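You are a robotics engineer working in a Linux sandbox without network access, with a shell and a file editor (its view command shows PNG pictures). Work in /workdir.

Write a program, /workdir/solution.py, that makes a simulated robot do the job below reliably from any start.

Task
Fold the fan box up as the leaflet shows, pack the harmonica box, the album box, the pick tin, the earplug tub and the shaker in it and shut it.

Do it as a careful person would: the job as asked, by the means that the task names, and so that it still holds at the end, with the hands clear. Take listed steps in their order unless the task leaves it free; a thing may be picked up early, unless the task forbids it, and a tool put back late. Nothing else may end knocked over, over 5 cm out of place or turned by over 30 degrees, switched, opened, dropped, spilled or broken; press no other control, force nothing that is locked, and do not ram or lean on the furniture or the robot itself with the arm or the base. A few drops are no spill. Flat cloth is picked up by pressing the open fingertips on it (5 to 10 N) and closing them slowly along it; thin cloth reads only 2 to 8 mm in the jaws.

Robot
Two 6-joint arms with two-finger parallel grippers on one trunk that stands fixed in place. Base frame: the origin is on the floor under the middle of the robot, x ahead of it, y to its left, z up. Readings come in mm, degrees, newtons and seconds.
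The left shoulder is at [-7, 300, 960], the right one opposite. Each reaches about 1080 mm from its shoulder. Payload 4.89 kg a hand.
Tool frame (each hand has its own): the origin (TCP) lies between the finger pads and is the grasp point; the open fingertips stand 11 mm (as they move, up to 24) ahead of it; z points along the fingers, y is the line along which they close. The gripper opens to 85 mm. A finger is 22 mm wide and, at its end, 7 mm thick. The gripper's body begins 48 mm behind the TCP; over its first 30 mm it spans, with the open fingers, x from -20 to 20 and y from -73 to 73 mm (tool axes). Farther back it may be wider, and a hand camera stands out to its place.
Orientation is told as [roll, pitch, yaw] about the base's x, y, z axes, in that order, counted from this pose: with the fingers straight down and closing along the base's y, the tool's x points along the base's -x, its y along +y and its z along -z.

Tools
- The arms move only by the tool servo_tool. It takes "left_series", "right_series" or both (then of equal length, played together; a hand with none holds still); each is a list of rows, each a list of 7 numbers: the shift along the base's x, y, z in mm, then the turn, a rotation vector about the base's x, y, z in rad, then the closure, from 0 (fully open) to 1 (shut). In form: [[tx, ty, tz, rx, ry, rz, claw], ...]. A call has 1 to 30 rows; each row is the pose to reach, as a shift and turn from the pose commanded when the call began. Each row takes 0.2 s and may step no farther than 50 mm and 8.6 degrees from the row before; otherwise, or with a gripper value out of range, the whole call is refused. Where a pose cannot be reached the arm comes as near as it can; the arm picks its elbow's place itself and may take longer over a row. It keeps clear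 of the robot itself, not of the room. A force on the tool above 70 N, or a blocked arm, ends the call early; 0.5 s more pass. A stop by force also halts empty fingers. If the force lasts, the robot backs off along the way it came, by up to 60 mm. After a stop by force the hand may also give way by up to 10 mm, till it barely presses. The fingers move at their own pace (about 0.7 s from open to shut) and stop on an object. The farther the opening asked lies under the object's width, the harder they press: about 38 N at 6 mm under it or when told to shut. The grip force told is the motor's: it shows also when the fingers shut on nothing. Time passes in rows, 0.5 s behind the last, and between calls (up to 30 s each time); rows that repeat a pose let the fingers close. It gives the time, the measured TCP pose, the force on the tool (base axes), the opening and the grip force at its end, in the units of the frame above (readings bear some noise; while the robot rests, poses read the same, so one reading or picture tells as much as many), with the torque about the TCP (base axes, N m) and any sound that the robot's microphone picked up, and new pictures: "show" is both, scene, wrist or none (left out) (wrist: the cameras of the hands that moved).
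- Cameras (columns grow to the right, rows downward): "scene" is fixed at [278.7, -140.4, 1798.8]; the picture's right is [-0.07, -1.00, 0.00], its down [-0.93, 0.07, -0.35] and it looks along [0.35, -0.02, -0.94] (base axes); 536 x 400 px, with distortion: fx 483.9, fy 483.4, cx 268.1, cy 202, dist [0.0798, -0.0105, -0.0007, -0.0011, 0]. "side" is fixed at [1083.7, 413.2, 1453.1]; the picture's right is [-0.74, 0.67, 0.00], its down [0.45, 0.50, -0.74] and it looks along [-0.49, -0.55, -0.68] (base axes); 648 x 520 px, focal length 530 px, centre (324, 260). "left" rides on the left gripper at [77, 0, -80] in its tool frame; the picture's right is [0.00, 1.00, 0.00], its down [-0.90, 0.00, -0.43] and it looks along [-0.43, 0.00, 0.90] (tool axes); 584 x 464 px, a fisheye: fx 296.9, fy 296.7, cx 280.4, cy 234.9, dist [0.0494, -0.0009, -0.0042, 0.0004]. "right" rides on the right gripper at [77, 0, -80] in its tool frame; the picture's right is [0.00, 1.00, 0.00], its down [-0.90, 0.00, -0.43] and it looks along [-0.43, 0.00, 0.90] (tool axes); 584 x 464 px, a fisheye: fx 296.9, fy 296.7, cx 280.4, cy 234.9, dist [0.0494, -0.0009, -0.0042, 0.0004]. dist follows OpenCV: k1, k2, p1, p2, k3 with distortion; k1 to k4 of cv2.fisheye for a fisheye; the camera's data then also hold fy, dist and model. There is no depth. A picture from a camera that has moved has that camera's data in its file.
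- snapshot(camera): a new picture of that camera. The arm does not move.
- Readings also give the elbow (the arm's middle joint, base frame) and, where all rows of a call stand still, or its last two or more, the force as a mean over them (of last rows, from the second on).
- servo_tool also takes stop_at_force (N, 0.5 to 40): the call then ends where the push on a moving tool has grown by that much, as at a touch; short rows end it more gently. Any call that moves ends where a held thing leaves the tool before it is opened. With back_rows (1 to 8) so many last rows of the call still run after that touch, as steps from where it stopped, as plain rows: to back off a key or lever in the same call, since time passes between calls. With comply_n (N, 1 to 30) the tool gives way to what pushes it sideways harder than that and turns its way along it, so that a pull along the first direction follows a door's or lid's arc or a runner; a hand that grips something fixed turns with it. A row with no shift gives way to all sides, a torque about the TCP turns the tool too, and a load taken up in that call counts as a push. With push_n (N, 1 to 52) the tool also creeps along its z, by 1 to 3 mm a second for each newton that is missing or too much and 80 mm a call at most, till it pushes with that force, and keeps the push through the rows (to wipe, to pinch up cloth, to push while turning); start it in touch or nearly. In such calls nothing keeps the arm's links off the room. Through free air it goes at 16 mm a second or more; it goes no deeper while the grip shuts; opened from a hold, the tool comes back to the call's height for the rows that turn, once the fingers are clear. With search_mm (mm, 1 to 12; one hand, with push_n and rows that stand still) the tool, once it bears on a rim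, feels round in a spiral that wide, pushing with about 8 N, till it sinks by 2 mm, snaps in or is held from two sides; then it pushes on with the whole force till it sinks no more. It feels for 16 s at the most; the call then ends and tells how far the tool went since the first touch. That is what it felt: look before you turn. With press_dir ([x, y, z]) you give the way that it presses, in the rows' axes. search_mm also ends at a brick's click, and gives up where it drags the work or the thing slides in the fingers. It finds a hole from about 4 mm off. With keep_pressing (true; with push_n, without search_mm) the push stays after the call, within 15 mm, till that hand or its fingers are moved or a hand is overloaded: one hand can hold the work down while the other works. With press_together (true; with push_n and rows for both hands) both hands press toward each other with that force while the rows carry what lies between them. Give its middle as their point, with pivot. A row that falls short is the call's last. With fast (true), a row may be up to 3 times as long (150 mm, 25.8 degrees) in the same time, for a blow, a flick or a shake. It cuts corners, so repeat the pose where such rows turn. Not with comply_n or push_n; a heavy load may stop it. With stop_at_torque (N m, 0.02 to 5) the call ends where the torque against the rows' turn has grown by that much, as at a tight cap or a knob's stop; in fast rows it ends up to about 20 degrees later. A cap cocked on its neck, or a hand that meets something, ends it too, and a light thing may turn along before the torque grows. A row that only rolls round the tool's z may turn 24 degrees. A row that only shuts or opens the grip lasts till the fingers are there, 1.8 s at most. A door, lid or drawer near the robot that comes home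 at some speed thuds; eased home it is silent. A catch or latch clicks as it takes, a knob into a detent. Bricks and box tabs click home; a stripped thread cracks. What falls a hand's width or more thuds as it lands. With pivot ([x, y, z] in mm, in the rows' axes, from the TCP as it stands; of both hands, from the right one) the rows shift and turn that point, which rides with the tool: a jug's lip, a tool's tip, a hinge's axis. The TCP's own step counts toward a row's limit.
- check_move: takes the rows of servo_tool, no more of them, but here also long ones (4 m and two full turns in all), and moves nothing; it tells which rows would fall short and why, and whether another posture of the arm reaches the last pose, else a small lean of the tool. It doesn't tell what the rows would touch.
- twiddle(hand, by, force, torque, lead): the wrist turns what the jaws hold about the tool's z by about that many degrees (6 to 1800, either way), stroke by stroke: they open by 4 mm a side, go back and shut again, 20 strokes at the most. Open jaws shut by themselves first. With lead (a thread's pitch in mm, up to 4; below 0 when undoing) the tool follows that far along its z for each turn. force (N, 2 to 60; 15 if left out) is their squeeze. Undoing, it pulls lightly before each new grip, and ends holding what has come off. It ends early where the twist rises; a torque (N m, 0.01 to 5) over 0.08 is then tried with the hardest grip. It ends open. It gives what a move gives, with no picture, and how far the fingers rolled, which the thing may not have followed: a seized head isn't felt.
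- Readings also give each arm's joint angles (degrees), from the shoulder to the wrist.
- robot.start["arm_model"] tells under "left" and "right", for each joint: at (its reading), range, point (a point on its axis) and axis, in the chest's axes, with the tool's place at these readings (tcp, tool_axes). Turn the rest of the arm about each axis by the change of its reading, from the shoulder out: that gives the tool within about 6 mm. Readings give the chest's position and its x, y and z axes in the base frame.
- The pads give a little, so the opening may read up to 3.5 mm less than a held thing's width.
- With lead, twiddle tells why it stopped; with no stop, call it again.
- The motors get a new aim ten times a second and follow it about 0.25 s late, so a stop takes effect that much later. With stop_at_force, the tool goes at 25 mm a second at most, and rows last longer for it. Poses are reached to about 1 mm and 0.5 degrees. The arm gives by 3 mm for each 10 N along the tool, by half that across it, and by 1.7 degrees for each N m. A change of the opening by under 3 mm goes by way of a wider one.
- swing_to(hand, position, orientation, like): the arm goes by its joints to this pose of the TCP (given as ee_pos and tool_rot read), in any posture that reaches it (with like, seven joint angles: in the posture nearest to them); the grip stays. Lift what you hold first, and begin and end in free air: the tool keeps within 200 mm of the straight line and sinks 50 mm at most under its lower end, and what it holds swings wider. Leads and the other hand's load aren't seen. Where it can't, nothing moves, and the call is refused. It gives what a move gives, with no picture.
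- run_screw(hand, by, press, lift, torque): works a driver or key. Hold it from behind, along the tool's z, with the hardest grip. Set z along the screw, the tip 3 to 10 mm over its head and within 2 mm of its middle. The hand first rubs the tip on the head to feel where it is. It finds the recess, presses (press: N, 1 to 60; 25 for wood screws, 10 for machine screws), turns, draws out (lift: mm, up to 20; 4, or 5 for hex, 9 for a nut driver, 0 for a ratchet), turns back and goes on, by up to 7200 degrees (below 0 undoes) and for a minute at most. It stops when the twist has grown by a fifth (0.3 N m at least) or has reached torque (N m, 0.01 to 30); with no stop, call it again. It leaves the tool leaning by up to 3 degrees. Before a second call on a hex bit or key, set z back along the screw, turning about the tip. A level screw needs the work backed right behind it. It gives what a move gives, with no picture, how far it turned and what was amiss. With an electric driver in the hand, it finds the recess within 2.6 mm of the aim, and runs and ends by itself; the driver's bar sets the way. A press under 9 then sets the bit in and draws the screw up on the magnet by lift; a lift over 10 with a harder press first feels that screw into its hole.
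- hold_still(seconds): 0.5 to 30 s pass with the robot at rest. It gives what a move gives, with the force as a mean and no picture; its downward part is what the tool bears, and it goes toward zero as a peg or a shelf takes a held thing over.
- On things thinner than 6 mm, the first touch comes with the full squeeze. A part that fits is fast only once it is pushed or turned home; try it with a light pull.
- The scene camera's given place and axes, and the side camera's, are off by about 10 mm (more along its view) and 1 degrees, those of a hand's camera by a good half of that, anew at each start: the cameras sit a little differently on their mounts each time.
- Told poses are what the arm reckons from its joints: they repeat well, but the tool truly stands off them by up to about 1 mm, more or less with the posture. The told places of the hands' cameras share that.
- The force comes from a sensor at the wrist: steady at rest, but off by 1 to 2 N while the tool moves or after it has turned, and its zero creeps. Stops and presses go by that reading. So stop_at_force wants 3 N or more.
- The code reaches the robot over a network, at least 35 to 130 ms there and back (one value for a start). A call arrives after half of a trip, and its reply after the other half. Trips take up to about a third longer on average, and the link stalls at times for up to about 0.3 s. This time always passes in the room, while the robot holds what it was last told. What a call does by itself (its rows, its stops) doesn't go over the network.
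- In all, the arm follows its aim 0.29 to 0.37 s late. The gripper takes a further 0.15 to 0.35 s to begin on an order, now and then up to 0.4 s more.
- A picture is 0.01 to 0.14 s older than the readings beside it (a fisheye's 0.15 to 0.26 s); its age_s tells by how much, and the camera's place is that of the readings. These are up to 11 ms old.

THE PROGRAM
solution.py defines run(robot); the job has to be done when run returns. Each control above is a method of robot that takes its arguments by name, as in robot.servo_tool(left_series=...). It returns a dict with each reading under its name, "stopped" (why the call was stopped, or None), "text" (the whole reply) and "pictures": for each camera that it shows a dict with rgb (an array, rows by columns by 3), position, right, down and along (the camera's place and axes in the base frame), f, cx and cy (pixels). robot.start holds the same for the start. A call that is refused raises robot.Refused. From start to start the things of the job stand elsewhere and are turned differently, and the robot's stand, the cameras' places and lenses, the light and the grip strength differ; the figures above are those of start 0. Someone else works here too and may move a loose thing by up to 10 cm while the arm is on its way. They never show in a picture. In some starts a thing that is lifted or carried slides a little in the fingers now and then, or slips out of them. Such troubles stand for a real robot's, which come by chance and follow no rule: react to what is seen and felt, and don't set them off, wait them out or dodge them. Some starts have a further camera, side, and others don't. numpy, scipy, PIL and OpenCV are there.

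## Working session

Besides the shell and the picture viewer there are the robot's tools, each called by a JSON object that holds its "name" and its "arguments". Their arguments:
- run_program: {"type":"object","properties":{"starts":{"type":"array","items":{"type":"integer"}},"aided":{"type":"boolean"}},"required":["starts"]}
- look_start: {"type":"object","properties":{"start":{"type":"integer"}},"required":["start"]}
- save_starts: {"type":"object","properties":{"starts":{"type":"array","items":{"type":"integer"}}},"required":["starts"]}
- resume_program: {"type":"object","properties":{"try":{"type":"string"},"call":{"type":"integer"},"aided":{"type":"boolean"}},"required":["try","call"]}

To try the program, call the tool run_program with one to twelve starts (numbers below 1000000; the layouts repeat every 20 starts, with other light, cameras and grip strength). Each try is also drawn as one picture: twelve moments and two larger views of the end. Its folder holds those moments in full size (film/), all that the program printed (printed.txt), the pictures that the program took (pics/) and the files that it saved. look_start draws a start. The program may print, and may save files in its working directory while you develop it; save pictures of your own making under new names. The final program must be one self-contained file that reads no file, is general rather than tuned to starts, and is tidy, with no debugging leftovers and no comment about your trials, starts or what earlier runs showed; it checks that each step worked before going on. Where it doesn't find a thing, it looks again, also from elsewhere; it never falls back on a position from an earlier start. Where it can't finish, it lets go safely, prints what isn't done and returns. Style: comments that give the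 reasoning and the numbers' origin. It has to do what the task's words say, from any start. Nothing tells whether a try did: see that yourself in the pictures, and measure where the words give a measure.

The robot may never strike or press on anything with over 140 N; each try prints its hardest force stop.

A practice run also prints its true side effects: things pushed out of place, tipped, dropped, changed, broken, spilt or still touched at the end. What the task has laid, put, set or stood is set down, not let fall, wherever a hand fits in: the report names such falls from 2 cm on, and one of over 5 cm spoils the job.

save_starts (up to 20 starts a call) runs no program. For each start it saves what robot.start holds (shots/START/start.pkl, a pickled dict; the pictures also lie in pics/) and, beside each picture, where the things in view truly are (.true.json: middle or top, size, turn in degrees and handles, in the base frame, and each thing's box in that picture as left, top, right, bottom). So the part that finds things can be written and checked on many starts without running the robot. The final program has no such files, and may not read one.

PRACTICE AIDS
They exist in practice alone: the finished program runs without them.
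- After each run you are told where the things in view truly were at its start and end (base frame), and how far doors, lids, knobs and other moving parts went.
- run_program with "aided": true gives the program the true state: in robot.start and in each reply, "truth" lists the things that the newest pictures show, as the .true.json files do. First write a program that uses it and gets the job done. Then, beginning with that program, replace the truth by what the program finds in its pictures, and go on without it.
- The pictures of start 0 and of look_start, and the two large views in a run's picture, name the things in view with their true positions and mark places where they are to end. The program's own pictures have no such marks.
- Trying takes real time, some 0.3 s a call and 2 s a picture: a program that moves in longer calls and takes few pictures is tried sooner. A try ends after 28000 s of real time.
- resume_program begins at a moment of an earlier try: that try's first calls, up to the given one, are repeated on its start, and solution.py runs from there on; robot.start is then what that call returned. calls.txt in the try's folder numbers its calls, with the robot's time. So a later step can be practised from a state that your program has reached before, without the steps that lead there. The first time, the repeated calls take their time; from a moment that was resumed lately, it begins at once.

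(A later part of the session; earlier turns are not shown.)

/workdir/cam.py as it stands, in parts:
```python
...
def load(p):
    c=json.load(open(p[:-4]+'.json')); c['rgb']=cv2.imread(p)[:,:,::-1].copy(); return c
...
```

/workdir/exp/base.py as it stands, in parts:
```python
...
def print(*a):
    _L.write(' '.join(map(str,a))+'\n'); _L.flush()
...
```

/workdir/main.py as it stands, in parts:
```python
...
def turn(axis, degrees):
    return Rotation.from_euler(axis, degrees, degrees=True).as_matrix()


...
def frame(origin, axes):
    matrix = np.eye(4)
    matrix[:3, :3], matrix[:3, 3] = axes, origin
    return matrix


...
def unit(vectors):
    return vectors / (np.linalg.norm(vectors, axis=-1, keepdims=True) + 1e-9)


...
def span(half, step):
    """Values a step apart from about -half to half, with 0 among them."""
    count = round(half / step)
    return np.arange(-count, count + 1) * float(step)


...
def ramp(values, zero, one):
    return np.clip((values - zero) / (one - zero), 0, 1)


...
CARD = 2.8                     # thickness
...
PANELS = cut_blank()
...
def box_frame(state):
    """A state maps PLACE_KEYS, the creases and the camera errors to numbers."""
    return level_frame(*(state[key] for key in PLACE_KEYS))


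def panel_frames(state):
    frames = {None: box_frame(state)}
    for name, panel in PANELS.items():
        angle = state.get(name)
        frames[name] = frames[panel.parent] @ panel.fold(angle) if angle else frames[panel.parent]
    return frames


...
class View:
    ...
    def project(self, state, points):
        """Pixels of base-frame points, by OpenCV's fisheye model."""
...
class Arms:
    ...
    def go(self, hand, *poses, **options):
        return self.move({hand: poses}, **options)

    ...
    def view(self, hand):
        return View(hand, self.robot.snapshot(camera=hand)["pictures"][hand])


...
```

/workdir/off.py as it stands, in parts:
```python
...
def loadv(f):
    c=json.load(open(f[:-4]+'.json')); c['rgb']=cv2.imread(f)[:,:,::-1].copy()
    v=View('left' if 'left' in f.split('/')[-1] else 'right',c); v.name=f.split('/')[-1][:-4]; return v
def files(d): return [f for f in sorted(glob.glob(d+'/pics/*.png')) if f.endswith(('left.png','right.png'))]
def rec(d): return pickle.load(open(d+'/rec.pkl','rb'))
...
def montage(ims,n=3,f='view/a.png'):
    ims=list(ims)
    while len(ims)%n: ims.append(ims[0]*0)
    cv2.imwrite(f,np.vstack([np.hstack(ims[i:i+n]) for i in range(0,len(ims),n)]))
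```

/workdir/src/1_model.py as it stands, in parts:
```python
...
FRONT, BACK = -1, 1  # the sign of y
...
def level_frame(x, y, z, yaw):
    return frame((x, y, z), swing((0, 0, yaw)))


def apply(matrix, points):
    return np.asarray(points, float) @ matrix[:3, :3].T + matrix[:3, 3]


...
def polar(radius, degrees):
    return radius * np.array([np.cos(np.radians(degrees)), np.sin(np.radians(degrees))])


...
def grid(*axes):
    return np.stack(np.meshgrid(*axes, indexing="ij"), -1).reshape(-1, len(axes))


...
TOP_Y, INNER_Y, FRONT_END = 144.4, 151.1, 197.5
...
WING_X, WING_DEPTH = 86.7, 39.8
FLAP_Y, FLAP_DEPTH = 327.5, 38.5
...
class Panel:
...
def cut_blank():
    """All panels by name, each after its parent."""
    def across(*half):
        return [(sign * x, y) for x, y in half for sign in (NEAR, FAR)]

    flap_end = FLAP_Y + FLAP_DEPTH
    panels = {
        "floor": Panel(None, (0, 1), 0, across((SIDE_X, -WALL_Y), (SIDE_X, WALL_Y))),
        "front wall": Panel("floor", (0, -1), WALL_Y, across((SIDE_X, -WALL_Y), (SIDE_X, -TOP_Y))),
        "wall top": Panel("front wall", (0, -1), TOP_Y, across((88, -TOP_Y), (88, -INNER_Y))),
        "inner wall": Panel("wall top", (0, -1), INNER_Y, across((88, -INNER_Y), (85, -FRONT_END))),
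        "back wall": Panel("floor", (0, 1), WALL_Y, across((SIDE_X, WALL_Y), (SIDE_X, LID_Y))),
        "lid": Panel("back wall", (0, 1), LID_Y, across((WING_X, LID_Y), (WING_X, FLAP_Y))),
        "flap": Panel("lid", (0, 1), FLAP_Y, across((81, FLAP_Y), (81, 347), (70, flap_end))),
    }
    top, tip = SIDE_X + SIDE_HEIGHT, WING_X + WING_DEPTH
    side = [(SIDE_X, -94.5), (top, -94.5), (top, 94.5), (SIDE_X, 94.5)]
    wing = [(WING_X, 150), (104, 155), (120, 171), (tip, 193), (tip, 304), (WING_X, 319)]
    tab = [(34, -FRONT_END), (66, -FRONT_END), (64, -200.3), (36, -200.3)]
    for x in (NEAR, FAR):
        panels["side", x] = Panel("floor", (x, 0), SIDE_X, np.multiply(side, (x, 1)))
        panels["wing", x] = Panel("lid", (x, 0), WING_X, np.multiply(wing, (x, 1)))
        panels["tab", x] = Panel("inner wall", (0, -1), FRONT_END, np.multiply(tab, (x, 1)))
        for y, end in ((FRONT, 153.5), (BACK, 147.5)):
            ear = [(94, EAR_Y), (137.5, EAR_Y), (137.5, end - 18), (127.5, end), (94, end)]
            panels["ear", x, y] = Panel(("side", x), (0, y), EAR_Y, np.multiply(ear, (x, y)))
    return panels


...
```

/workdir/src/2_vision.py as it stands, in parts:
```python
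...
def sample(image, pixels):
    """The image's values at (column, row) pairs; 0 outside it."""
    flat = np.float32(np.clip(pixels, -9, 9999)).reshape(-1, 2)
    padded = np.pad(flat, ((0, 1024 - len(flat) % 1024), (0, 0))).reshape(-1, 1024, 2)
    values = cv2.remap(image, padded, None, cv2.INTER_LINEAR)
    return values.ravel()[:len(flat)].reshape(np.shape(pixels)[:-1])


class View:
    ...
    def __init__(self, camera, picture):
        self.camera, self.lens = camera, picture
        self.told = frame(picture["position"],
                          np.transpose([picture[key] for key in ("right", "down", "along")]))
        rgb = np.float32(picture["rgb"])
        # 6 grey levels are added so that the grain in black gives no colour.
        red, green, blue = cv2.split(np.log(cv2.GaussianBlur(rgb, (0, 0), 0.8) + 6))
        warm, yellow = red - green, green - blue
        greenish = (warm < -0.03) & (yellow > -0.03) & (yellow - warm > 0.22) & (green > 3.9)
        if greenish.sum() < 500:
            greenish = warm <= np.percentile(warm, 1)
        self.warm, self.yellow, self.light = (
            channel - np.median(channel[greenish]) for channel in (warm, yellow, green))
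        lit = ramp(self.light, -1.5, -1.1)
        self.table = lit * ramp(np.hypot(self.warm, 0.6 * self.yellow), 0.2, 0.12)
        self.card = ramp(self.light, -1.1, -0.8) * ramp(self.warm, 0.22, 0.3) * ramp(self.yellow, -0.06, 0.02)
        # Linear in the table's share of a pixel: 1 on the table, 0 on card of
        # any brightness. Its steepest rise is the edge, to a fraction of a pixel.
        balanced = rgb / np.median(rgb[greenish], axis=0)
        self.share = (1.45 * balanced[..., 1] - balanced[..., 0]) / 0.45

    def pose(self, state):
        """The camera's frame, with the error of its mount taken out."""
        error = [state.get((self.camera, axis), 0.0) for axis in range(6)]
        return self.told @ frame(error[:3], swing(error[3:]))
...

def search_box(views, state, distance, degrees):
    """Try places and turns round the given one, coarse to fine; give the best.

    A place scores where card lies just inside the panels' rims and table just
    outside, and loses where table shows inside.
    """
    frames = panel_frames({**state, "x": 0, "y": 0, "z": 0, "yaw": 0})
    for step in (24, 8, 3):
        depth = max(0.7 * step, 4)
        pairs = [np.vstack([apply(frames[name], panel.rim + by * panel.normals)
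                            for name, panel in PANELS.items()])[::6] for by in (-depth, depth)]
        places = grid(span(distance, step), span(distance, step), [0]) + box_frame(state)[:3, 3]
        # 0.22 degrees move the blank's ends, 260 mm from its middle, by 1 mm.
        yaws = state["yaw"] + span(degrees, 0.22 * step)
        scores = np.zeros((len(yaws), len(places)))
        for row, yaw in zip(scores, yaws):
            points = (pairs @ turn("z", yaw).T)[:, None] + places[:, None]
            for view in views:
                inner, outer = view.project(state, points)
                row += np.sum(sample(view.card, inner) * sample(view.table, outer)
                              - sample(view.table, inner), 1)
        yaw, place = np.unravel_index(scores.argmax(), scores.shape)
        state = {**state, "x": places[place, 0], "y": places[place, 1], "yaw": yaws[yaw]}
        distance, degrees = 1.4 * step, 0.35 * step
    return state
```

View /workdir/view/a.png

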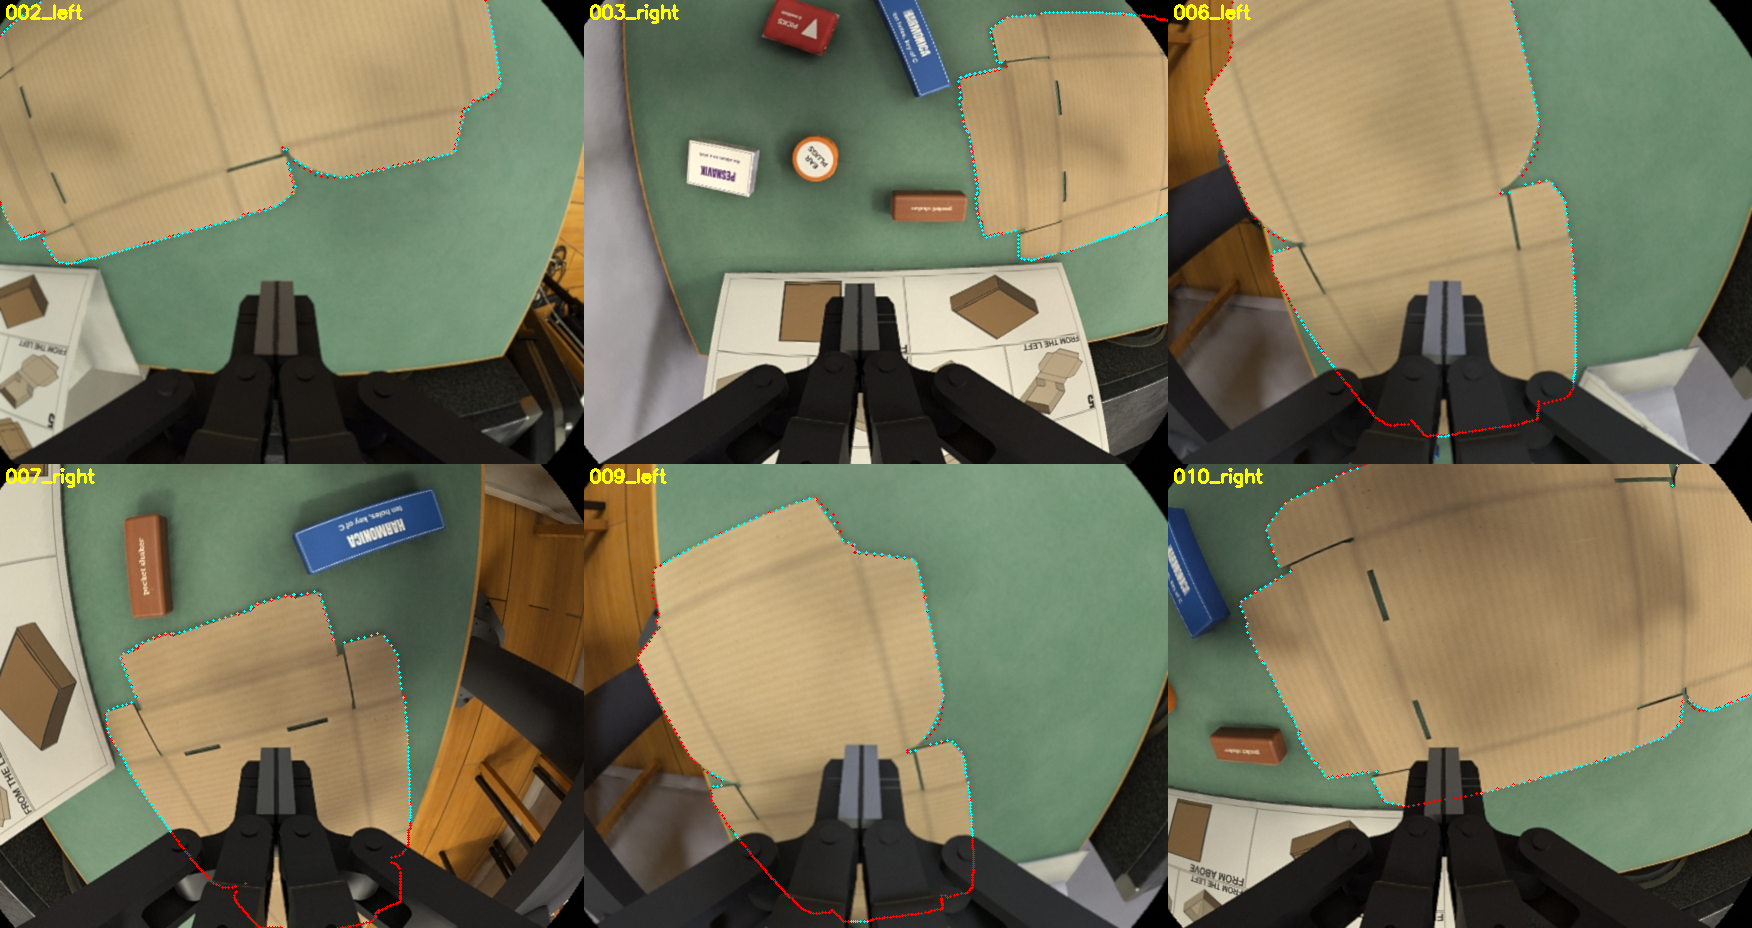

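```bash
cd /workdir && python3 - <<'E'
s=open('src/1_model.py').read()
s=s.replace("across((81, FLAP_Y), (81, 347), (70, flap_end))","across((81.5, FLAP_Y), (78, 347), (70, flap_end))")
s=s.replace("wing = [(WING_X, 150), (104, 155), (120, 171), (tip, 193), (tip, 304), (WING_X, 319)]","wing = [(WING_X, 150.5), (102, 156), (114, 168), (122, 183), (tip, 196), (tip, 304), (WING_X, 319.5)]")
s=s.replace("across((88, -TOP_Y), (88, -INNER_Y))","across((88.5, -TOP_Y), (88.5, -INNER_Y))").replace("across((88, -INNER_Y), (85, -FRONT_END))","across((88.5, -INNER_Y), (85.7, -FRONT_END))").replace("(BACK, 147.5)","(BACK, 148)")
open('src/1_model.py','w').write(s)
E
./build; python3 t2.py | grep -E "start|^flap|wing', 1" | cut -c1-330
cat > t3.py <<'E'
from off import *
S=pickle.load(open('view/cal.pkl','rb')); import collections
D=collections.defaultdict(list); crops=[]
for d,s in S.items():
    V=[loadv(f) for f in files(d)]; T={t['name']:t for r in rec(d) for t in r.get('truth') or []}
    v=V[3]
    for n in ('harmonica box','album box','pick tin','earplug tub','shaker','fan box'):
        t=T[n]; F=level_frame(*t['centre'][:2],740,t['yaw']); L,W,H=t['size']
        P=grid([-L/2,L/2],[-W/2,W/2],[0,H]) if n!='earplug tub' else np.array([(*polar(21,a),z) for a in range(0,360,20) for z in (0,H)])
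        m=np.zeros(v.warm.shape,np.uint8); px=v.project(s,apply(F,P)); cv2.fillConvexPoly(m,cv2.convexHull(np.int32(px)),1); m=cv2.erode(m,np.ones((5,5)))>0
        D[n].append(np.c_[v.warm[m],v.yellow[m],v.light[m]])
        if n!='fan box':
            c=px.mean(0).astype(int)+100; crops.append(cv2.resize(np.pad(v.lens['rgb'][:,:,::-1],((100,100),(100,100),(0,0)))[c[1]-55:c[1]+55,c[0]-55:c[0]+55],(150,150)))
im=np.zeros((500,1500,3),np.uint8)
for n,c in zip(list(D)[::-1],[(0,255,0),(255,0,255),(0,200,255),(0,0,255),(255,255,255),(255,100,0)]):
    X=np.vstack(D[n]); X=X[np.random.permutation(len(X))[:6000]]
    print(n,[np.round(np.percentile(X[:,k],[5,25,50,75,95]),2).tolist() for k in range(3)])
    for k,ox in((1,0),(2,750)):
        u=np.clip(X[:,0]*280+220,0,749).astype(int)+ox; w=np.clip(250-X[:,k]*(220 if k==1 else 170),0,499).astype(int); im[w,u]=c
        for a in np.arange(-.5,1.6,.25):
            for b in np.arange(-1,1.1,.25): cv2.circle(im,(int(a*280+220+ox),int(250-b*(220 if k==1 else 170))),2 if a and b else 3,(128,128,128),-1)
cv2.imwrite('view/a.png',np.vstack([im]+[np.hstack(crops[i:i+10]) for i in range(0,40,10)]))
E
python3 t3.py
```

```text
_start1 [-0.41, -0.49, -0.78, 0.0] 2356 0.96 -0.09 0.58 3.0 [ 6.5  6.1  6.6 -0.2  0.   0.   5.7 -3.   3.  -0.   0.3 -0.2]
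start12 [-0.56, 0.75, 1.02, 0.1] 2406 0.95 -0.14 0.66 2.3 [ 3.1  2.9 -5.4 -0.4  0.  -0.   4.9  7.3  6.6 -0.3 -0.3 -0.6]
start13 [1.17, 1.08, 0.38, 0.02] 2501 0.93 -0.03 0.74 2.5 [ 0.4 -4.1  5.3  0.3  0.4  0.2  3.4 -1.3  9.5  0.1 -0.3 -0.1]
start15 [0.6, 0.16, 0.64, 0.09] 2447 0.98 -0.04 0.48 2.8 [-1.6  2.4 10.7  0.5 -0.7 -0.1 -1.5 -0.3  4.6 -0.1  0.2 -0.5]
start16 [-1.07, -0.28, -0.59, -0.03] 1964 0.92 -0.17 0.78 2.6 [-0.7  3.8  7.6 -0.6  0.5 -0.6 -0.4  4.7  2.   0.4 -0.2  0.1]
start17 [-0.34, 1.83, 0.27, -0.02] 2590 0.97 -0.08 0.62 2.5 [ 1.1  1.6 -7.4 -0.1 -0.  -0.   2.7 -3.7 -3.5 -0.4  0.8  0.7]
_start2 [0.25, 1.07, -0.41, 0.18] 2375 0.95 -0.12 0.64 2.5 [ 2.7 -4.6  2.3  0.  -0.4 -0.5  2.6 -3.  -5.2  0.2 -0.  -0.4]
_start7 [0.1, -0.3, 1.15, 0.05] 2166 0.98 -0.07 0.5 2.5 [ 1.5 -0.4 15.9 -0.6  0.1 -0.6  0.9 -1.9  6.7  0.1  0.8  0.1]
flap 81,331:-0.1 79,344:-1.1 75,354:-0.8 71,364:-0.2 62,366:0.3 52,366:0.2 42,366:0.3 32,366:0.2 22,366:0.2 12,366:0.1 2,366:0.1 -8,366:0.2 -18,366:0.1 -28,366:0.2 -38,366:0.2 -48,366:0.2 -58,366:0.2 -68,366:0.0 -73,359:-0.4 -77,349:-1.4 -80,337:-0.7
('wing', 1) 89,151:0.8 99,155:0.2 108,162:-0.5 115,170:-1.0 121,180:-0.7 125,193:0.5 126,204:0.1 126,214:0.4 126,224:0.2 126,235:0.2 126,245:0.2 126,255:0.2 126,265:0.1 126,276:0.2 126,286:0.2 126,296:0.1 124,305:0.1 114,309:0.4 104,313:0.5 94,317:0.4
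fan box [[0.36, 0.37, 0.37, 0.38, 0.39], [0.08, 0.1, 0.11, 0.12, 0.13], [0.12, 0.23, 0.27, 0.31, 0.37]]
shaker [[0.41, 0.6, 0.65, 0.68, 0.7], [0.06, 0.16, 0.21, 0.25, 0.29], [-0.75, -0.47, -0.31, -0.21, 0.07]]
earplug tub [[0.21, 0.23, 0.25, 0.54, 0.77], [-0.14, -0.12, -0.1, 0.16, 0.62], [-0.27, 0.23, 0.54, 0.65, 0.81]]
pick tin [[0.37, 0.98, 1.21, 1.26, 1.32], [-0.12, -0.09, -0.07, -0.05, -0.01], [-0.96, -0.81, -0.64, -0.48, 0.37]]
album box [[0.22, 0.24, 0.25, 0.26, 0.4], [-0.38, -0.14, -0.1, -0.08, -0.07], [-0.09, 0.42, 0.58, 0.66, 0.75]]
harmonica box [[-0.39, -0.29, -0.18, -0.04, 0.19], [-0.72, -0.69, -0.63, -0.5, -0.2], [-0.77, -0.38, -0.26, -0.09, 0.47]]
```

View /workdir/view/a.png

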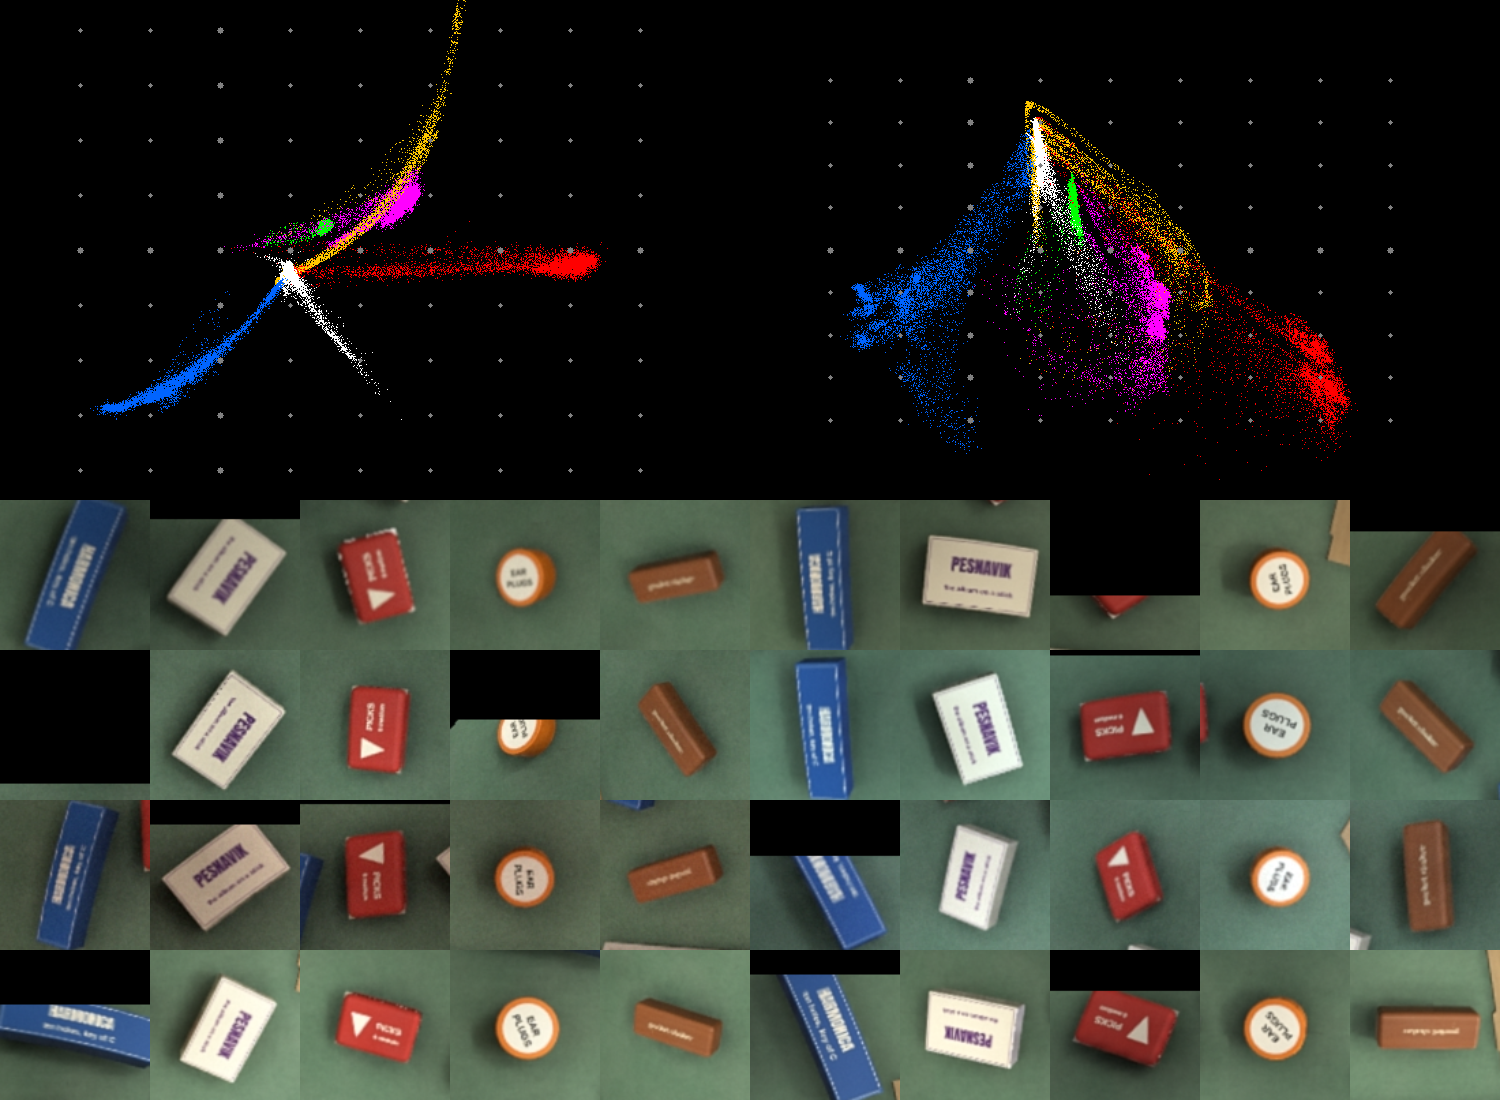

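```bash
cd /workdir && sed -i 's/across((81.5, FLAP_Y), (78, 347), (70, flap_end))/across((81.5, FLAP_Y), (76.8, 347), (70, flap_end))/; s/(102, 156), (114, 168), (122, 183)/(102, 156), (113, 168.5), (121.5, 183)/' src/1_model.py && ./build && cat > t4.py <<'E'
from off import *
ims=[]
for f in files('runs/024_start3'):
    if 'right' not in f: continue
    v=loadv(f); rgb=np.float32(v.lens['rgb']); m=v.table>.9
    r,g,b=np.log(np.median(rgb[m],0)+6); print(v.name,m.sum(),np.round([r-g,g-b,g],2).tolist(), np.round(np.median(v.warm[v.card>.9]),2))
    a=cv2.applyColorMap(np.uint8(np.clip(v.warm*255,0,255)),cv2.COLORMAP_JET)
    ims.append(cv2.resize(np.hstack([v.lens['rgb'][:,:,::-1],a]),None,fx=.7,fy=.7))
montage(ims[-8:],2)
E
python3 t4.py
```

```text
138_right 21267 [-0.12999999523162842, 0.20999999344348907, 5.230000019073486] 0.33
151_right 21898 [-0.11999999731779099, 0.20999999344348907, 5.119999885559082] 0.35
163_right 16879 [-0.12999999523162842, 0.20999999344348907, 5.019999980926514] 0.37
168_right 36847 [-0.15000000596046448, 0.23999999463558197, 4.760000228881836] 0.37
179_right 64369 [-0.15000000596046448, 0.23999999463558197, 4.730000019073486] 0.39
183_right 69563 [-0.15000000596046448, 0.23999999463558197, 4.800000190734863] 0.4
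188_right 74399 [-0.1599999964237213, 0.23999999463558197, 4.860000133514404] 0.4
192_right 57234 [-0.15000000596046448, 0.23999999463558197, 4.670000076293945] 0.4
197_right 58038 [-0.1599999964237213, 0.23999999463558197, 4.949999809265137] 0.42
201_right 42855 [-0.1599999964237213, 0.23999999463558197, 4.75] 0.41
204_right 112527 [-0.1599999964237213, 0.23999999463558197, 4.690000057220459] 0.4
239_right 114641 [-0.15000000596046448, 0.23999999463558197, 4.769999980926514] 0.4
```

View /workdir/view/a.png

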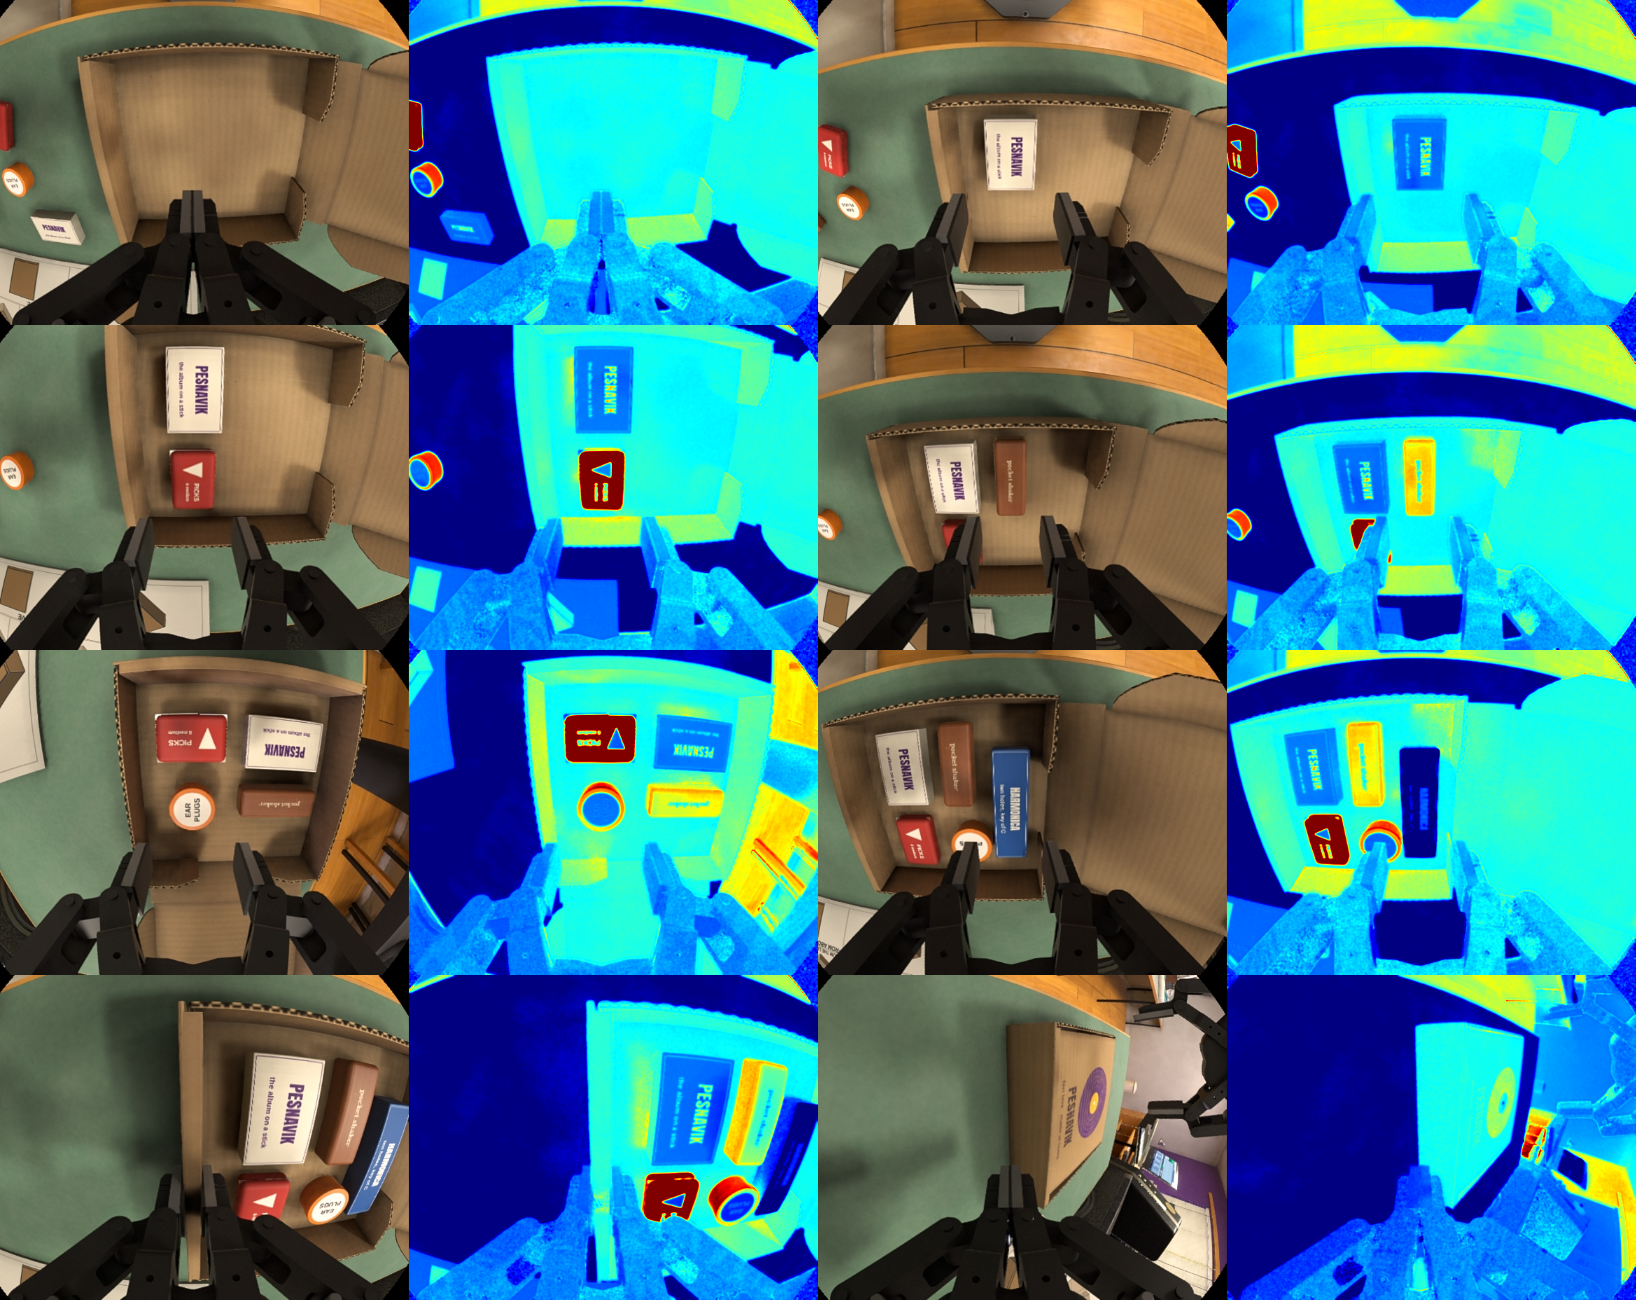

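```bash
cd /workdir && python3 - <<'E'
s=open('src/2_vision.py').read()
s=s.replace('''        self.share = (1.45 * balanced[..., 1] - balanced[..., 0]) / 0.45
''','''        self.share = (1.45 * balanced[..., 1] - balanced[..., 0]) / 0.45
        # A cut edge shows the card's flutes as a row of small dark holes.
        holes = cv2.morphologyEx(self.light, cv2.MORPH_BLACKHAT, np.ones((9, 9)))
        self.flutes = cv2.GaussianBlur(ramp(holes, 0.1, 0.5) * ramp(self.light + holes, -1.0, -0.7), (0, 0), 1.5)
''')
s=s.replace('''def search_box(views''','''def rim_score(view, state, inner, outer):
    """Gains where card lies just inside a rim and table outside; loses at table inside."""
    inner, outer = view.project(state, inner), view.project(state, outer)
    return np.sum(sample(view.card, inner) * sample(view.table, outer) - sample(view.table, inner), -1)


def rims(frames, outward):
    return np.vstack([apply(frames[name], panel.rim + outward * panel.normals)
                      for name, panel in PANELS.items()])


def search_box(views''')
a=s.index('    """Try places and turns')
s=s[:a]+'''    """Try places and turns round the given one, coarse to fine; give the best."""
    frames = panel_frames({**state, "x": 0, "y": 0, "z": 0, "yaw": 0})
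    for step in (24, 8, 3):
        depth = max(0.7 * step, 4)
        pairs = np.array([rims(frames, by)[::6] for by in (-depth, depth)])
        places = grid(span(distance, step), span(distance, step), [0]) + box_frame(state)[:3, 3]
        # 0.22 degrees move the blank's ends, 260 mm from its middle, by 1 mm.
        yaws = state["yaw"] + span(degrees, 0.22 * step)
        scores = np.array([
            sum(rim_score(view, state, *(pairs @ turn("z", yaw).T)[:, None] + places[:, None]) for view in views)
            for yaw in yaws])
        yaw, place = np.unravel_index(scores.argmax(), scores.shape)
        state = {**state, "x": places[place, 0], "y": places[place, 1], "yaw": yaws[yaw]}
        distance, degrees = 1.4 * step, 0.35 * step
    return state


def fold_angle(view, state, name, lowest, highest):
    """The angle of a crease at which outline and cut edges fit the picture best."""
    panel, eye = PANELS[name], view.eye(state)
    cut = panel.normals @ panel.outward > -0.9

    def score(angle):
        frames = panel_frames({**state, name: angle})
        rim = apply(frames[name], panel.rim[cut])
        facing = np.sum(panel.normals[cut] @ frames[name][:3, :3].T * unit(eye - rim), 1)
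        flutes = sample(view.flutes, view.project(state, rim)) @ (facing > 0.2)
        return 3 * flutes + rim_score(view, state, rims(frames, -3), rims(frames, 3))

    return max(np.arange(lowest, highest + 1, 2.0), key=score)


def table_edge(views, state):
    """The base-frame x of the table's near edge: 8 mm of wood frame the green."""
    xs, ys = state["x"] + span(350, 2), state["y"] + span(450, 10)
    points = grid(xs, ys, [state["z"]]).reshape(len(xs), len(ys), 3)
    green = np.max([sample(view.table, view.project(state, points)) for view in views], 0).mean(1)
    return xs[np.argmax(green > 0.3 * green.max())] - 8


'''
open('src/2_vision.py','w').write(s)
E
cat > src/3_things.py <<'E'
# -------------------------------------------------------- finding the things

def is_white(view):
    return (view.warm > 0.14) & (view.warm + view.yellow < 0.34) & (view.light > -0.15)


def is_blue(view):
    return (view.yellow < -0.3) & (view.warm < 0.12) & (view.light > -1.3)


def is_red(view):
    return (view.warm - view.yellow > 0.7) & (view.yellow > -0.22)


def is_orange(view):
    return (view.warm + view.yellow + 0.6 * view.light > 0.95) & (view.yellow > 0.2)


def is_brown(view):
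    """Shaded card is as warm as the shaker, but yellower."""
    return (view.warm > 0.46) & (np.abs(view.warm - view.yellow - 0.5) < 0.16) & (view.yellow > 0)


Thing = namedtuple("Thing", "name length width height colour place")

# Each lies with its length along x at its place in the box frame. The rows are
# 16 mm apart, to let a finger in, and stay 12 mm clear of where wings and flap
# go. They are filled from the back, so that nothing is carried over another.
THINGS = (
    Thing("harmonica box", 106, 31, 23, is_blue, (-14, 62)),
    Thing("shaker", 75, 28, 22, is_brown, (-32, 16)),
    Thing("earplug tub", 42, 42, 21, is_orange, (52, 16)),
    Thing("album box", 70, 45, 18, is_white, (-37, -38)),
    Thing("pick tin", 58, 40, 18, is_red, (43, -40)),
)


def is_round(thing):
    return thing.length == thing.width


def rectangle(half_x, half_y):
    """Points along a level rectangle's rim."""
    shares = np.linspace(-1, 1, 13)
    return np.vstack([grid(shares, (-1, 1), [0]), grid((-1, 1), shares, [0])]) * (half_x, half_y, 0)


def footprint(thing):
    if is_round(thing):
        return np.array([(*polar(thing.width / 2, angle), 0) for angle in range(0, 360, 15)])
    return rectangle(thing.length / 2, thing.width / 2)


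def cover(points, xs, ys):
    """A map over xs and ys that is 1 inside the points' convex hull."""
    cells = (points[:, :2] - (xs[0], ys[0])) / (xs[1] - xs[0])
    image = np.zeros((len(xs), len(ys)), np.uint8)
    cv2.fillConvexPoly(image, cv2.convexHull(np.int32(16 * cells[:, ::-1])), 255, cv2.LINE_AA, 4)
    return np.float32(image) / 255


def grow(mask, cells):
    return cv2.dilate(mask, cv2.getStructuringElement(cv2.MORPH_ELLIPSE, (2 * cells + 1,) * 2))


def find_thing(view, state, thing, area):
    """The thing's frame, if it lies in view in the area (x0, x1, y0, y1); else None.

    The picture is laid flat at the height of the thing's top. Its shape is tried
    at all places and turns; the best few are then fitted finely, sides included.
    """
    own = np.float32(thing.colour(view))
    white = np.float32(is_white(view))  # all five bear white print
    coloured = np.any([other.colour(view) for other in THINGS], 0)
    ground = np.maximum(view.table, view.card) * ~coloured
    evidence = np.maximum(own, 0.4 * white) - ground
    eye, top = view.eye(state), state["z"] + thing.height + CARD / 2

    def flattened(xs, ys, *images):
        pixels = view.project(state, grid(xs, ys, [top]).reshape(len(xs), len(ys), 3))
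        return [sample(image, pixels) for image in images]

    def fitted(guess):
        xs, ys = guess[0] + span(90, 0.75), guess[1] + span(90, 0.75)
        maps = flattened(xs, ys, evidence, own, np.maximum(own, white), ground)

        def outline(x, y, yaw):
            upper = apply(level_frame(x, y, top, yaw), footprint(thing))
            lower = eye + (upper - eye) * (eye[2] - top) / (eye[2] - top + thing.height)
            return cover(np.vstack([upper, lower]), xs, ys)

        for size in (4, 4, 4, 2, 2, 2, 1, 1, 1, 0.5, 0.5):
            for nudge in np.eye(3) * size:
                guess = max((guess, guess + nudge, guess - nudge), key=lambda g: np.sum(outline(*g) * maps[0]))
        inside = outline(*guess)
        around = grow(inside, 9) - grow(inside, 3)
        _, own_in, known_in, ground_in = (np.average(image, weights=inside) for image in maps)
        _, _, known_out, ground_out = (np.average(image, weights=around) for image in maps)
        # The tub's orange is only a rim round its label. Ground must lie all
        # round, which rules out the drawings on the leaflet.
        if (own_in > (0.15 if is_round(thing) else 0.55) and known_in > 0.65 and ground_in < 0.25
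                and known_out < 0.3 and ground_out > 0.4):
            return level_frame(*guess[:2], state["z"], guess[2])
        return None

    xs, ys = np.arange(*area[:2], 3.0), np.arange(*area[2:], 3.0)
    flat, = flattened(xs, ys, evidence)
    yaws = [0] if is_round(thing) else range(0, 180, 10)
    shapes = [cover(footprint(thing) @ turn("z", yaw).T, span(66, 3), span(66, 3)) for yaw in yaws]
    scores = np.array([cv2.filter2D(flat, -1, 1.5 * shape - 0.5 * grow(shape, 3)) for shape in shapes])
    for _ in range(3):
        yaw, row, column = np.unravel_index(scores.argmax(), scores.shape)
        spot = fitted(np.array([xs[row], ys[column], yaws[yaw]]))
        if spot is not None:
            return spot
        scores[:, max(row - 12, 0):row + 12, max(column - 12, 0):column + 12] = -np.inf
    return None


def clearance(points, obstacles):
    """How far the points stay from convex obstacles, seen from above."""
    hulls = [cv2.convexHull(np.float32(obstacle[:, :2])) for obstacle in obstacles]
    return min((-cv2.pointPolygonTest(hull, (x, y), True) for hull in hulls for x, y, _ in points), default=np.inf)


E
./build; cat > t5.py <<'E'
from off import *
S=pickle.load(open('view/cal.pkl','rb'))
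for d,s in S.items():
    V=[loadv(f) for f in files(d)]; T={t['name']:t for r in rec(d) for t in r.get('truth') or []}
    e=table_edge(V,s); print(d,round(e),round(s['x']-e))
    for v in V[:6]:
        out=[]; t0=time.time()
        for th in THINGS:
            F=find_thing(v,s,th,(e,e+480,s['y']-700,s['y']+150)); t=T[th.name]
            px=v.project(s,apply(level_frame(*t['centre'],t['yaw']),footprint(th))); vis=(px>0).all() and (px<(584,464)).all()
            out.append(('MISS' if vis else '-') if F is None else '%.1f,%.1f,%.0f'%(F[0,3]-t['centre'][0],F[1,3]-t['centre'][1],0 if is_round(th) else (np.degrees(np.arctan2(F[1,0],F[0,0]))-t['yaw']+90)%180-90))
        if set(out)!={'-'}: print('  ',v.name,*['%14s'%o for o in out],round(time.time()-t0,1))
E
python3 t5.py
```

```text
runs/026_start1 364 142
   000_left      0.3,1.3,0     -0.2,0.8,4           MISS    0.3,-0.2,-0     0.3,0.8,-2 0.6
   000_right      0.3,0.8,0           MISS           MISS      0.8,0.8,1     -0.2,0.8,1 0.6
   003_right     -3.2,1.8,0      0.3,1.3,2      0.3,2.8,0    0.8,-0.2,-0   -0.2,-0.7,-0 0.5
   006_left              -              -              -           MISS           MISS 0.9
   007_right              -              -              -   -0.2,-0.7,-0    -1.2,-0.2,0 0.8
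runs/026_start12 613 176
   000_left     0.1,2.7,-1              -     2.6,-2.3,0      0.6,1.7,2    -0.9,2.2,-4 0.6
   000_right     -1.9,0.7,0           MISS           MISS    -0.4,0.7,-0    -1.4,-0.3,0 0.7
   003_right      0.1,1.7,0     -1.4,2.2,4      1.1,1.7,0     0.6,1.2,-0              - 0.5
   006_left              -              -           MISS           MISS           MISS 0.9
   007_right              -              -           MISS              -     0.6,-1.3,0 0.9
runs/026_start13 362 184
   000_left      1.4,2.0,0              -              -      0.4,1.0,0      0.4,2.5,0 0.5
   000_right      1.9,1.5,0           MISS      3.4,1.5,0     0.9,1.5,-0      0.4,1.0,1 0.5
   003_right              -           MISS              -     1.4,1.5,-0      1.4,2.5,0 0.6
runs/026_start15 364 154
   000_left              -              -           MISS      0.4,1.6,0              - 0.8
   000_right     -1.1,0.6,0    -0.6,0.6,-0           MISS     -0.1,0.6,1   -0.1,-0.4,-0 0.5
   003_right    -0.1,1.1,-0      0.9,2.1,1     1.4,-0.9,0      0.9,0.6,0     1.9,1.1,-0 0.4
   006_left              -              -              -           MISS              - 0.8
   007_right              -              -              -      0.4,1.1,0              - 0.8
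runs/026_start16 613 168
   000_left    0.0,-0.3,-0           MISS           MISS     0.0,-1.3,0     -0.5,0.2,4 0.6
   000_right     0.0,-0.3,1           MISS           MISS     0.0,-0.3,1    -1.5,0.2,-1 0.6
   003_right     -0.5,1.2,0           MISS    -2.5,-0.3,0    -0.5,-0.8,1      0.0,0.2,1 0.6
   006_left              -              -           MISS              -              - 0.9
runs/026_start17 612 188
   000_left     -1.8,2.8,0           MISS           MISS     -1.3,0.3,0              - 0.7
   000_right           MISS     -2.3,1.8,4           MISS     -1.3,1.8,0    -1.8,2.3,-5 0.6
   003_right              -      1.7,2.3,0     -1.8,1.8,0    -0.8,2.3,-0     1.7,3.8,-2 0.6
   006_left           MISS              -           MISS              -              - 0.8
   007_right    -2.3,-0.7,0              -           MISS              -              - 0.8
runs/026_start2 415 144
   000_left      1.6,2.7,0              -           MISS     0.6,2.2,-2     -0.4,4.7,5 0.6
   000_right     1.1,1.2,-1           MISS           MISS    -0.4,0.7,-1     -0.9,0.7,1 0.7
   003_right    1.1,-0.3,-0           MISS     2.1,-1.3,0     0.6,0.2,-0     0.1,2.2,-0 0.6
   006_left           MISS              -           MISS           MISS              - 0.9
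   007_right     1.6,1.2,-1              -           MISS      0.1,0.7,0              - 0.7
runs/026_start7 464 170
   000_left      0.8,0.3,0           MISS           MISS     1.3,-0.2,1      0.8,0.3,5 0.7
   000_right    -0.7,-0.7,0           MISS           MISS     -0.2,0.3,0      0.3,0.3,0 0.7
   003_right     0.8,-0.2,0    0.8,-0.2,-1     -0.2,1.8,0     0.3,0.3,-0     2.3,0.3,-1 0.4
   006_left           MISS           MISS              -              -              - 0.7
   007_right     0.8,-0.2,0     -1.2,0.3,0              -              -              - 0.6
```

```bash
cd /workdir && cat > t6.py <<'E'
from off import *
S=pickle.load(open('view/cal.pkl','rb'))
for d,s in S.items():
    V=[loadv(f) for f in files(d)[:4]]; T={t['name']:t for r in rec(d) for t in r.get('truth') or []}
    for v in V[1::2]:
        t=T['shaker']; px=v.project(s,apply(level_frame(*t['centre'][:2],762,t['yaw']),rectangle(30,9)))
        u=T['earplug tub']; q=v.project(s,apply(level_frame(*u['centre'][:2],761,0),footprint(THINGS[2])*19/21))
        print(d[-3:],v.name,[round(float(np.median(sample(m,px))),2) for m in (v.warm,v.yellow,v.light)],[round(float(np.median(sample(m,q))),2) for m in (v.warm,v.yellow,v.light)])
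E
python3 t6.py
```

```text
rt1 000_right [0.67, 0.22, -0.26] [0.54, 0.16, 0.17]
rt1 003_right [0.69, 0.25, -0.24] [0.64, 0.3, 0.07]
t12 000_right [0.65, 0.19, -0.26] [0.51, 0.18, 0.29]
t12 003_right [0.67, 0.25, -0.48] [0.66, 0.39, 0.28]
t13 000_right [0.69, 0.24, -0.33] [0.54, 0.26, 0.1]
t13 003_right [0.68, 0.25, -0.32] [0.35, 0.0, 0.0]
t15 000_right [0.65, 0.17, -0.23] [0.58, 0.23, 0.17]
t15 003_right [0.69, 0.23, -0.31] [0.7, 0.39, -0.02]
t16 000_right [0.61, 0.19, -0.19] [0.39, 0.05, 0.3]
t16 003_right [0.68, 0.24, -0.23] [0.69, 0.41, -0.03]
t17 000_right [0.65, 0.19, -0.34] [0.29, 0.01, 0.18]
t17 003_right [0.66, 0.2, -0.43] [0.57, 0.29, 0.21]
rt2 000_right [0.66, 0.22, -0.3] [0.47, 0.19, 0.21]
rt2 003_right [0.67, 0.25, -0.26] [0.61, 0.31, 0.05]
rt7 000_right [0.62, 0.16, -0.29] [0.47, 0.24, 0.12]
rt7 003_right [0.63, 0.15, -0.04] [0.71, 0.47, 0.03]
```

```bash
cd /workdir && python3 - <<'E'
s=open('src/3_things.py').read()
s=s.replace("(view.warm + view.yellow + 0.6 * view.light > 0.95) & (view.yellow > 0.2)","(view.warm + view.yellow + 0.8 * view.light > 0.85) & (view.warm > 0.47) & (view.yellow > 0.12)")
s=s.replace("    ground = np.maximum(view.table, view.card) * ~coloured\n","""    # Where brown or orange blurs into green, a thin seam looks like card.
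    ground = np.maximum(view.table, cv2.morphologyEx(view.card * ~coloured, cv2.MORPH_OPEN, np.ones((5, 5))))
""")
s=s.replace("(0.15 if is_round(thing) else 0.55) and known_in > 0.65 and ground_in < 0.25","(0.12 if is_round(thing) else 0.45) and known_in > 0.5 and ground_in < 0.17")
open('src/3_things.py','w').write(s)
E
./build; python3 t5.py | grep -v 006_left
```

```text
runs/026_start1 364 142
   000_left      0.3,1.3,0     -0.2,0.8,1    -0.2,-0.2,0    0.3,-0.2,-0      0.3,0.3,0 0.5
   000_right      0.3,0.8,0    -0.2,0.8,-0     0.8,-0.2,0      0.8,0.8,1   -0.2,-0.2,-1 0.5
   003_right     -3.2,1.8,0      0.3,1.3,2      0.3,0.3,0    0.8,-0.2,-0   -0.2,-0.7,-0 0.4
   007_right              -              -              -   -0.2,-0.7,-0    -1.2,-0.2,0 0.6
runs/026_start12 613 176
   000_left     0.1,2.7,-1              -      0.6,1.7,0      0.6,1.7,2    -0.9,2.2,-1 0.5
   000_right     -1.9,0.7,0     -0.9,0.7,1     -0.9,0.7,0    -0.4,0.7,-0    -1.4,-0.3,0 0.4
   003_right      0.1,1.7,0      0.1,1.7,1      0.6,1.2,0     0.6,1.2,-0              - 0.5
   007_right              -              -    -0.4,-0.8,0              -     0.6,-1.3,0 0.8
runs/026_start13 362 184
   000_left      1.4,2.0,0     -0.1,1.5,2              -     0.4,1.0,-0     0.4,2.0,-0 0.5
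   000_right      1.9,1.5,0    -0.1,2.0,-1      2.4,1.5,0     0.9,1.5,-0      0.4,1.0,0 0.5
   003_right              -      1.9,3.0,2      2.4,2.5,0     1.4,1.5,-0      1.4,2.5,0 0.5
   007_right    -1.6,3.5,-1              -              -              -              - 0.7
runs/026_start15 364 154
   000_left    -1.1,8.6,-8              -      1.4,0.1,0      0.4,1.6,0              - 0.6
   000_right     -1.1,0.6,0    -0.6,0.6,-0      0.4,1.1,0     -0.1,0.6,1   -0.1,-0.4,-0 0.4
   003_right    -0.1,1.1,-0      0.9,2.1,1      0.9,0.6,0      0.9,0.6,0     1.4,1.1,-0 0.4
   007_right              -              -              -      0.4,1.1,0              - 0.6
runs/026_start16 613 168
   000_left    0.0,-0.3,-1     0.5,-0.8,3           MISS     0.0,-1.3,0     -0.5,0.2,2 0.5
   000_right     -1.0,0.2,1    -1.0,0.2,-0      0.5,0.2,0    -0.5,-0.3,1     -2.0,0.2,0 0.4
   003_right     -0.5,1.2,0     -1.5,0.7,1    -0.5,-0.8,0    -0.5,-0.8,1      0.5,0.7,0 0.4
runs/026_start17 612 188
   000_left     -1.8,3.3,0    -0.8,3.3,-2     -0.8,1.8,0    -1.8,1.3,-1              - 0.4
   000_right      1.2,3.3,2     -1.3,1.8,1           MISS     -1.3,1.8,0    -1.8,2.3,-0 0.4
   003_right     -0.8,1.3,0      1.2,2.3,0     -0.8,1.3,0    -0.8,2.3,-0      1.2,3.8,0 0.4
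   007_right    -2.3,-0.7,0              -           MISS              -              - 0.6
runs/026_start2 415 144
   000_left      1.6,2.7,0              -      1.1,2.2,0     0.6,2.2,-2      0.1,3.7,3 0.4
   000_right     1.1,1.2,-1    -0.4,-0.3,2      1.1,0.2,0    -0.4,1.2,-2    -0.9,0.7,-0 0.4
   003_right    1.1,-0.3,-0      0.6,1.7,3      1.6,0.2,0     0.6,0.2,-0      0.1,2.2,0 0.4
   007_right     1.6,1.2,-1              -      0.6,1.2,0      0.1,0.7,0              - 0.6
runs/026_start7 464 170
   000_left      0.8,0.3,0      0.8,0.3,3     1.8,-0.2,0     1.3,-0.7,1      1.3,1.3,2 0.4
   000_right    -0.7,-0.7,0    -0.2,-0.2,1      0.8,0.8,0     -0.2,0.3,0      0.3,0.3,0 0.4
   003_right     0.8,-0.2,0    0.8,-0.2,-1      0.8,0.8,0      0.3,0.3,0     1.8,0.8,-1 0.4
   007_right     0.8,-0.2,0     -0.7,0.3,1              -              -              - 0.5
```

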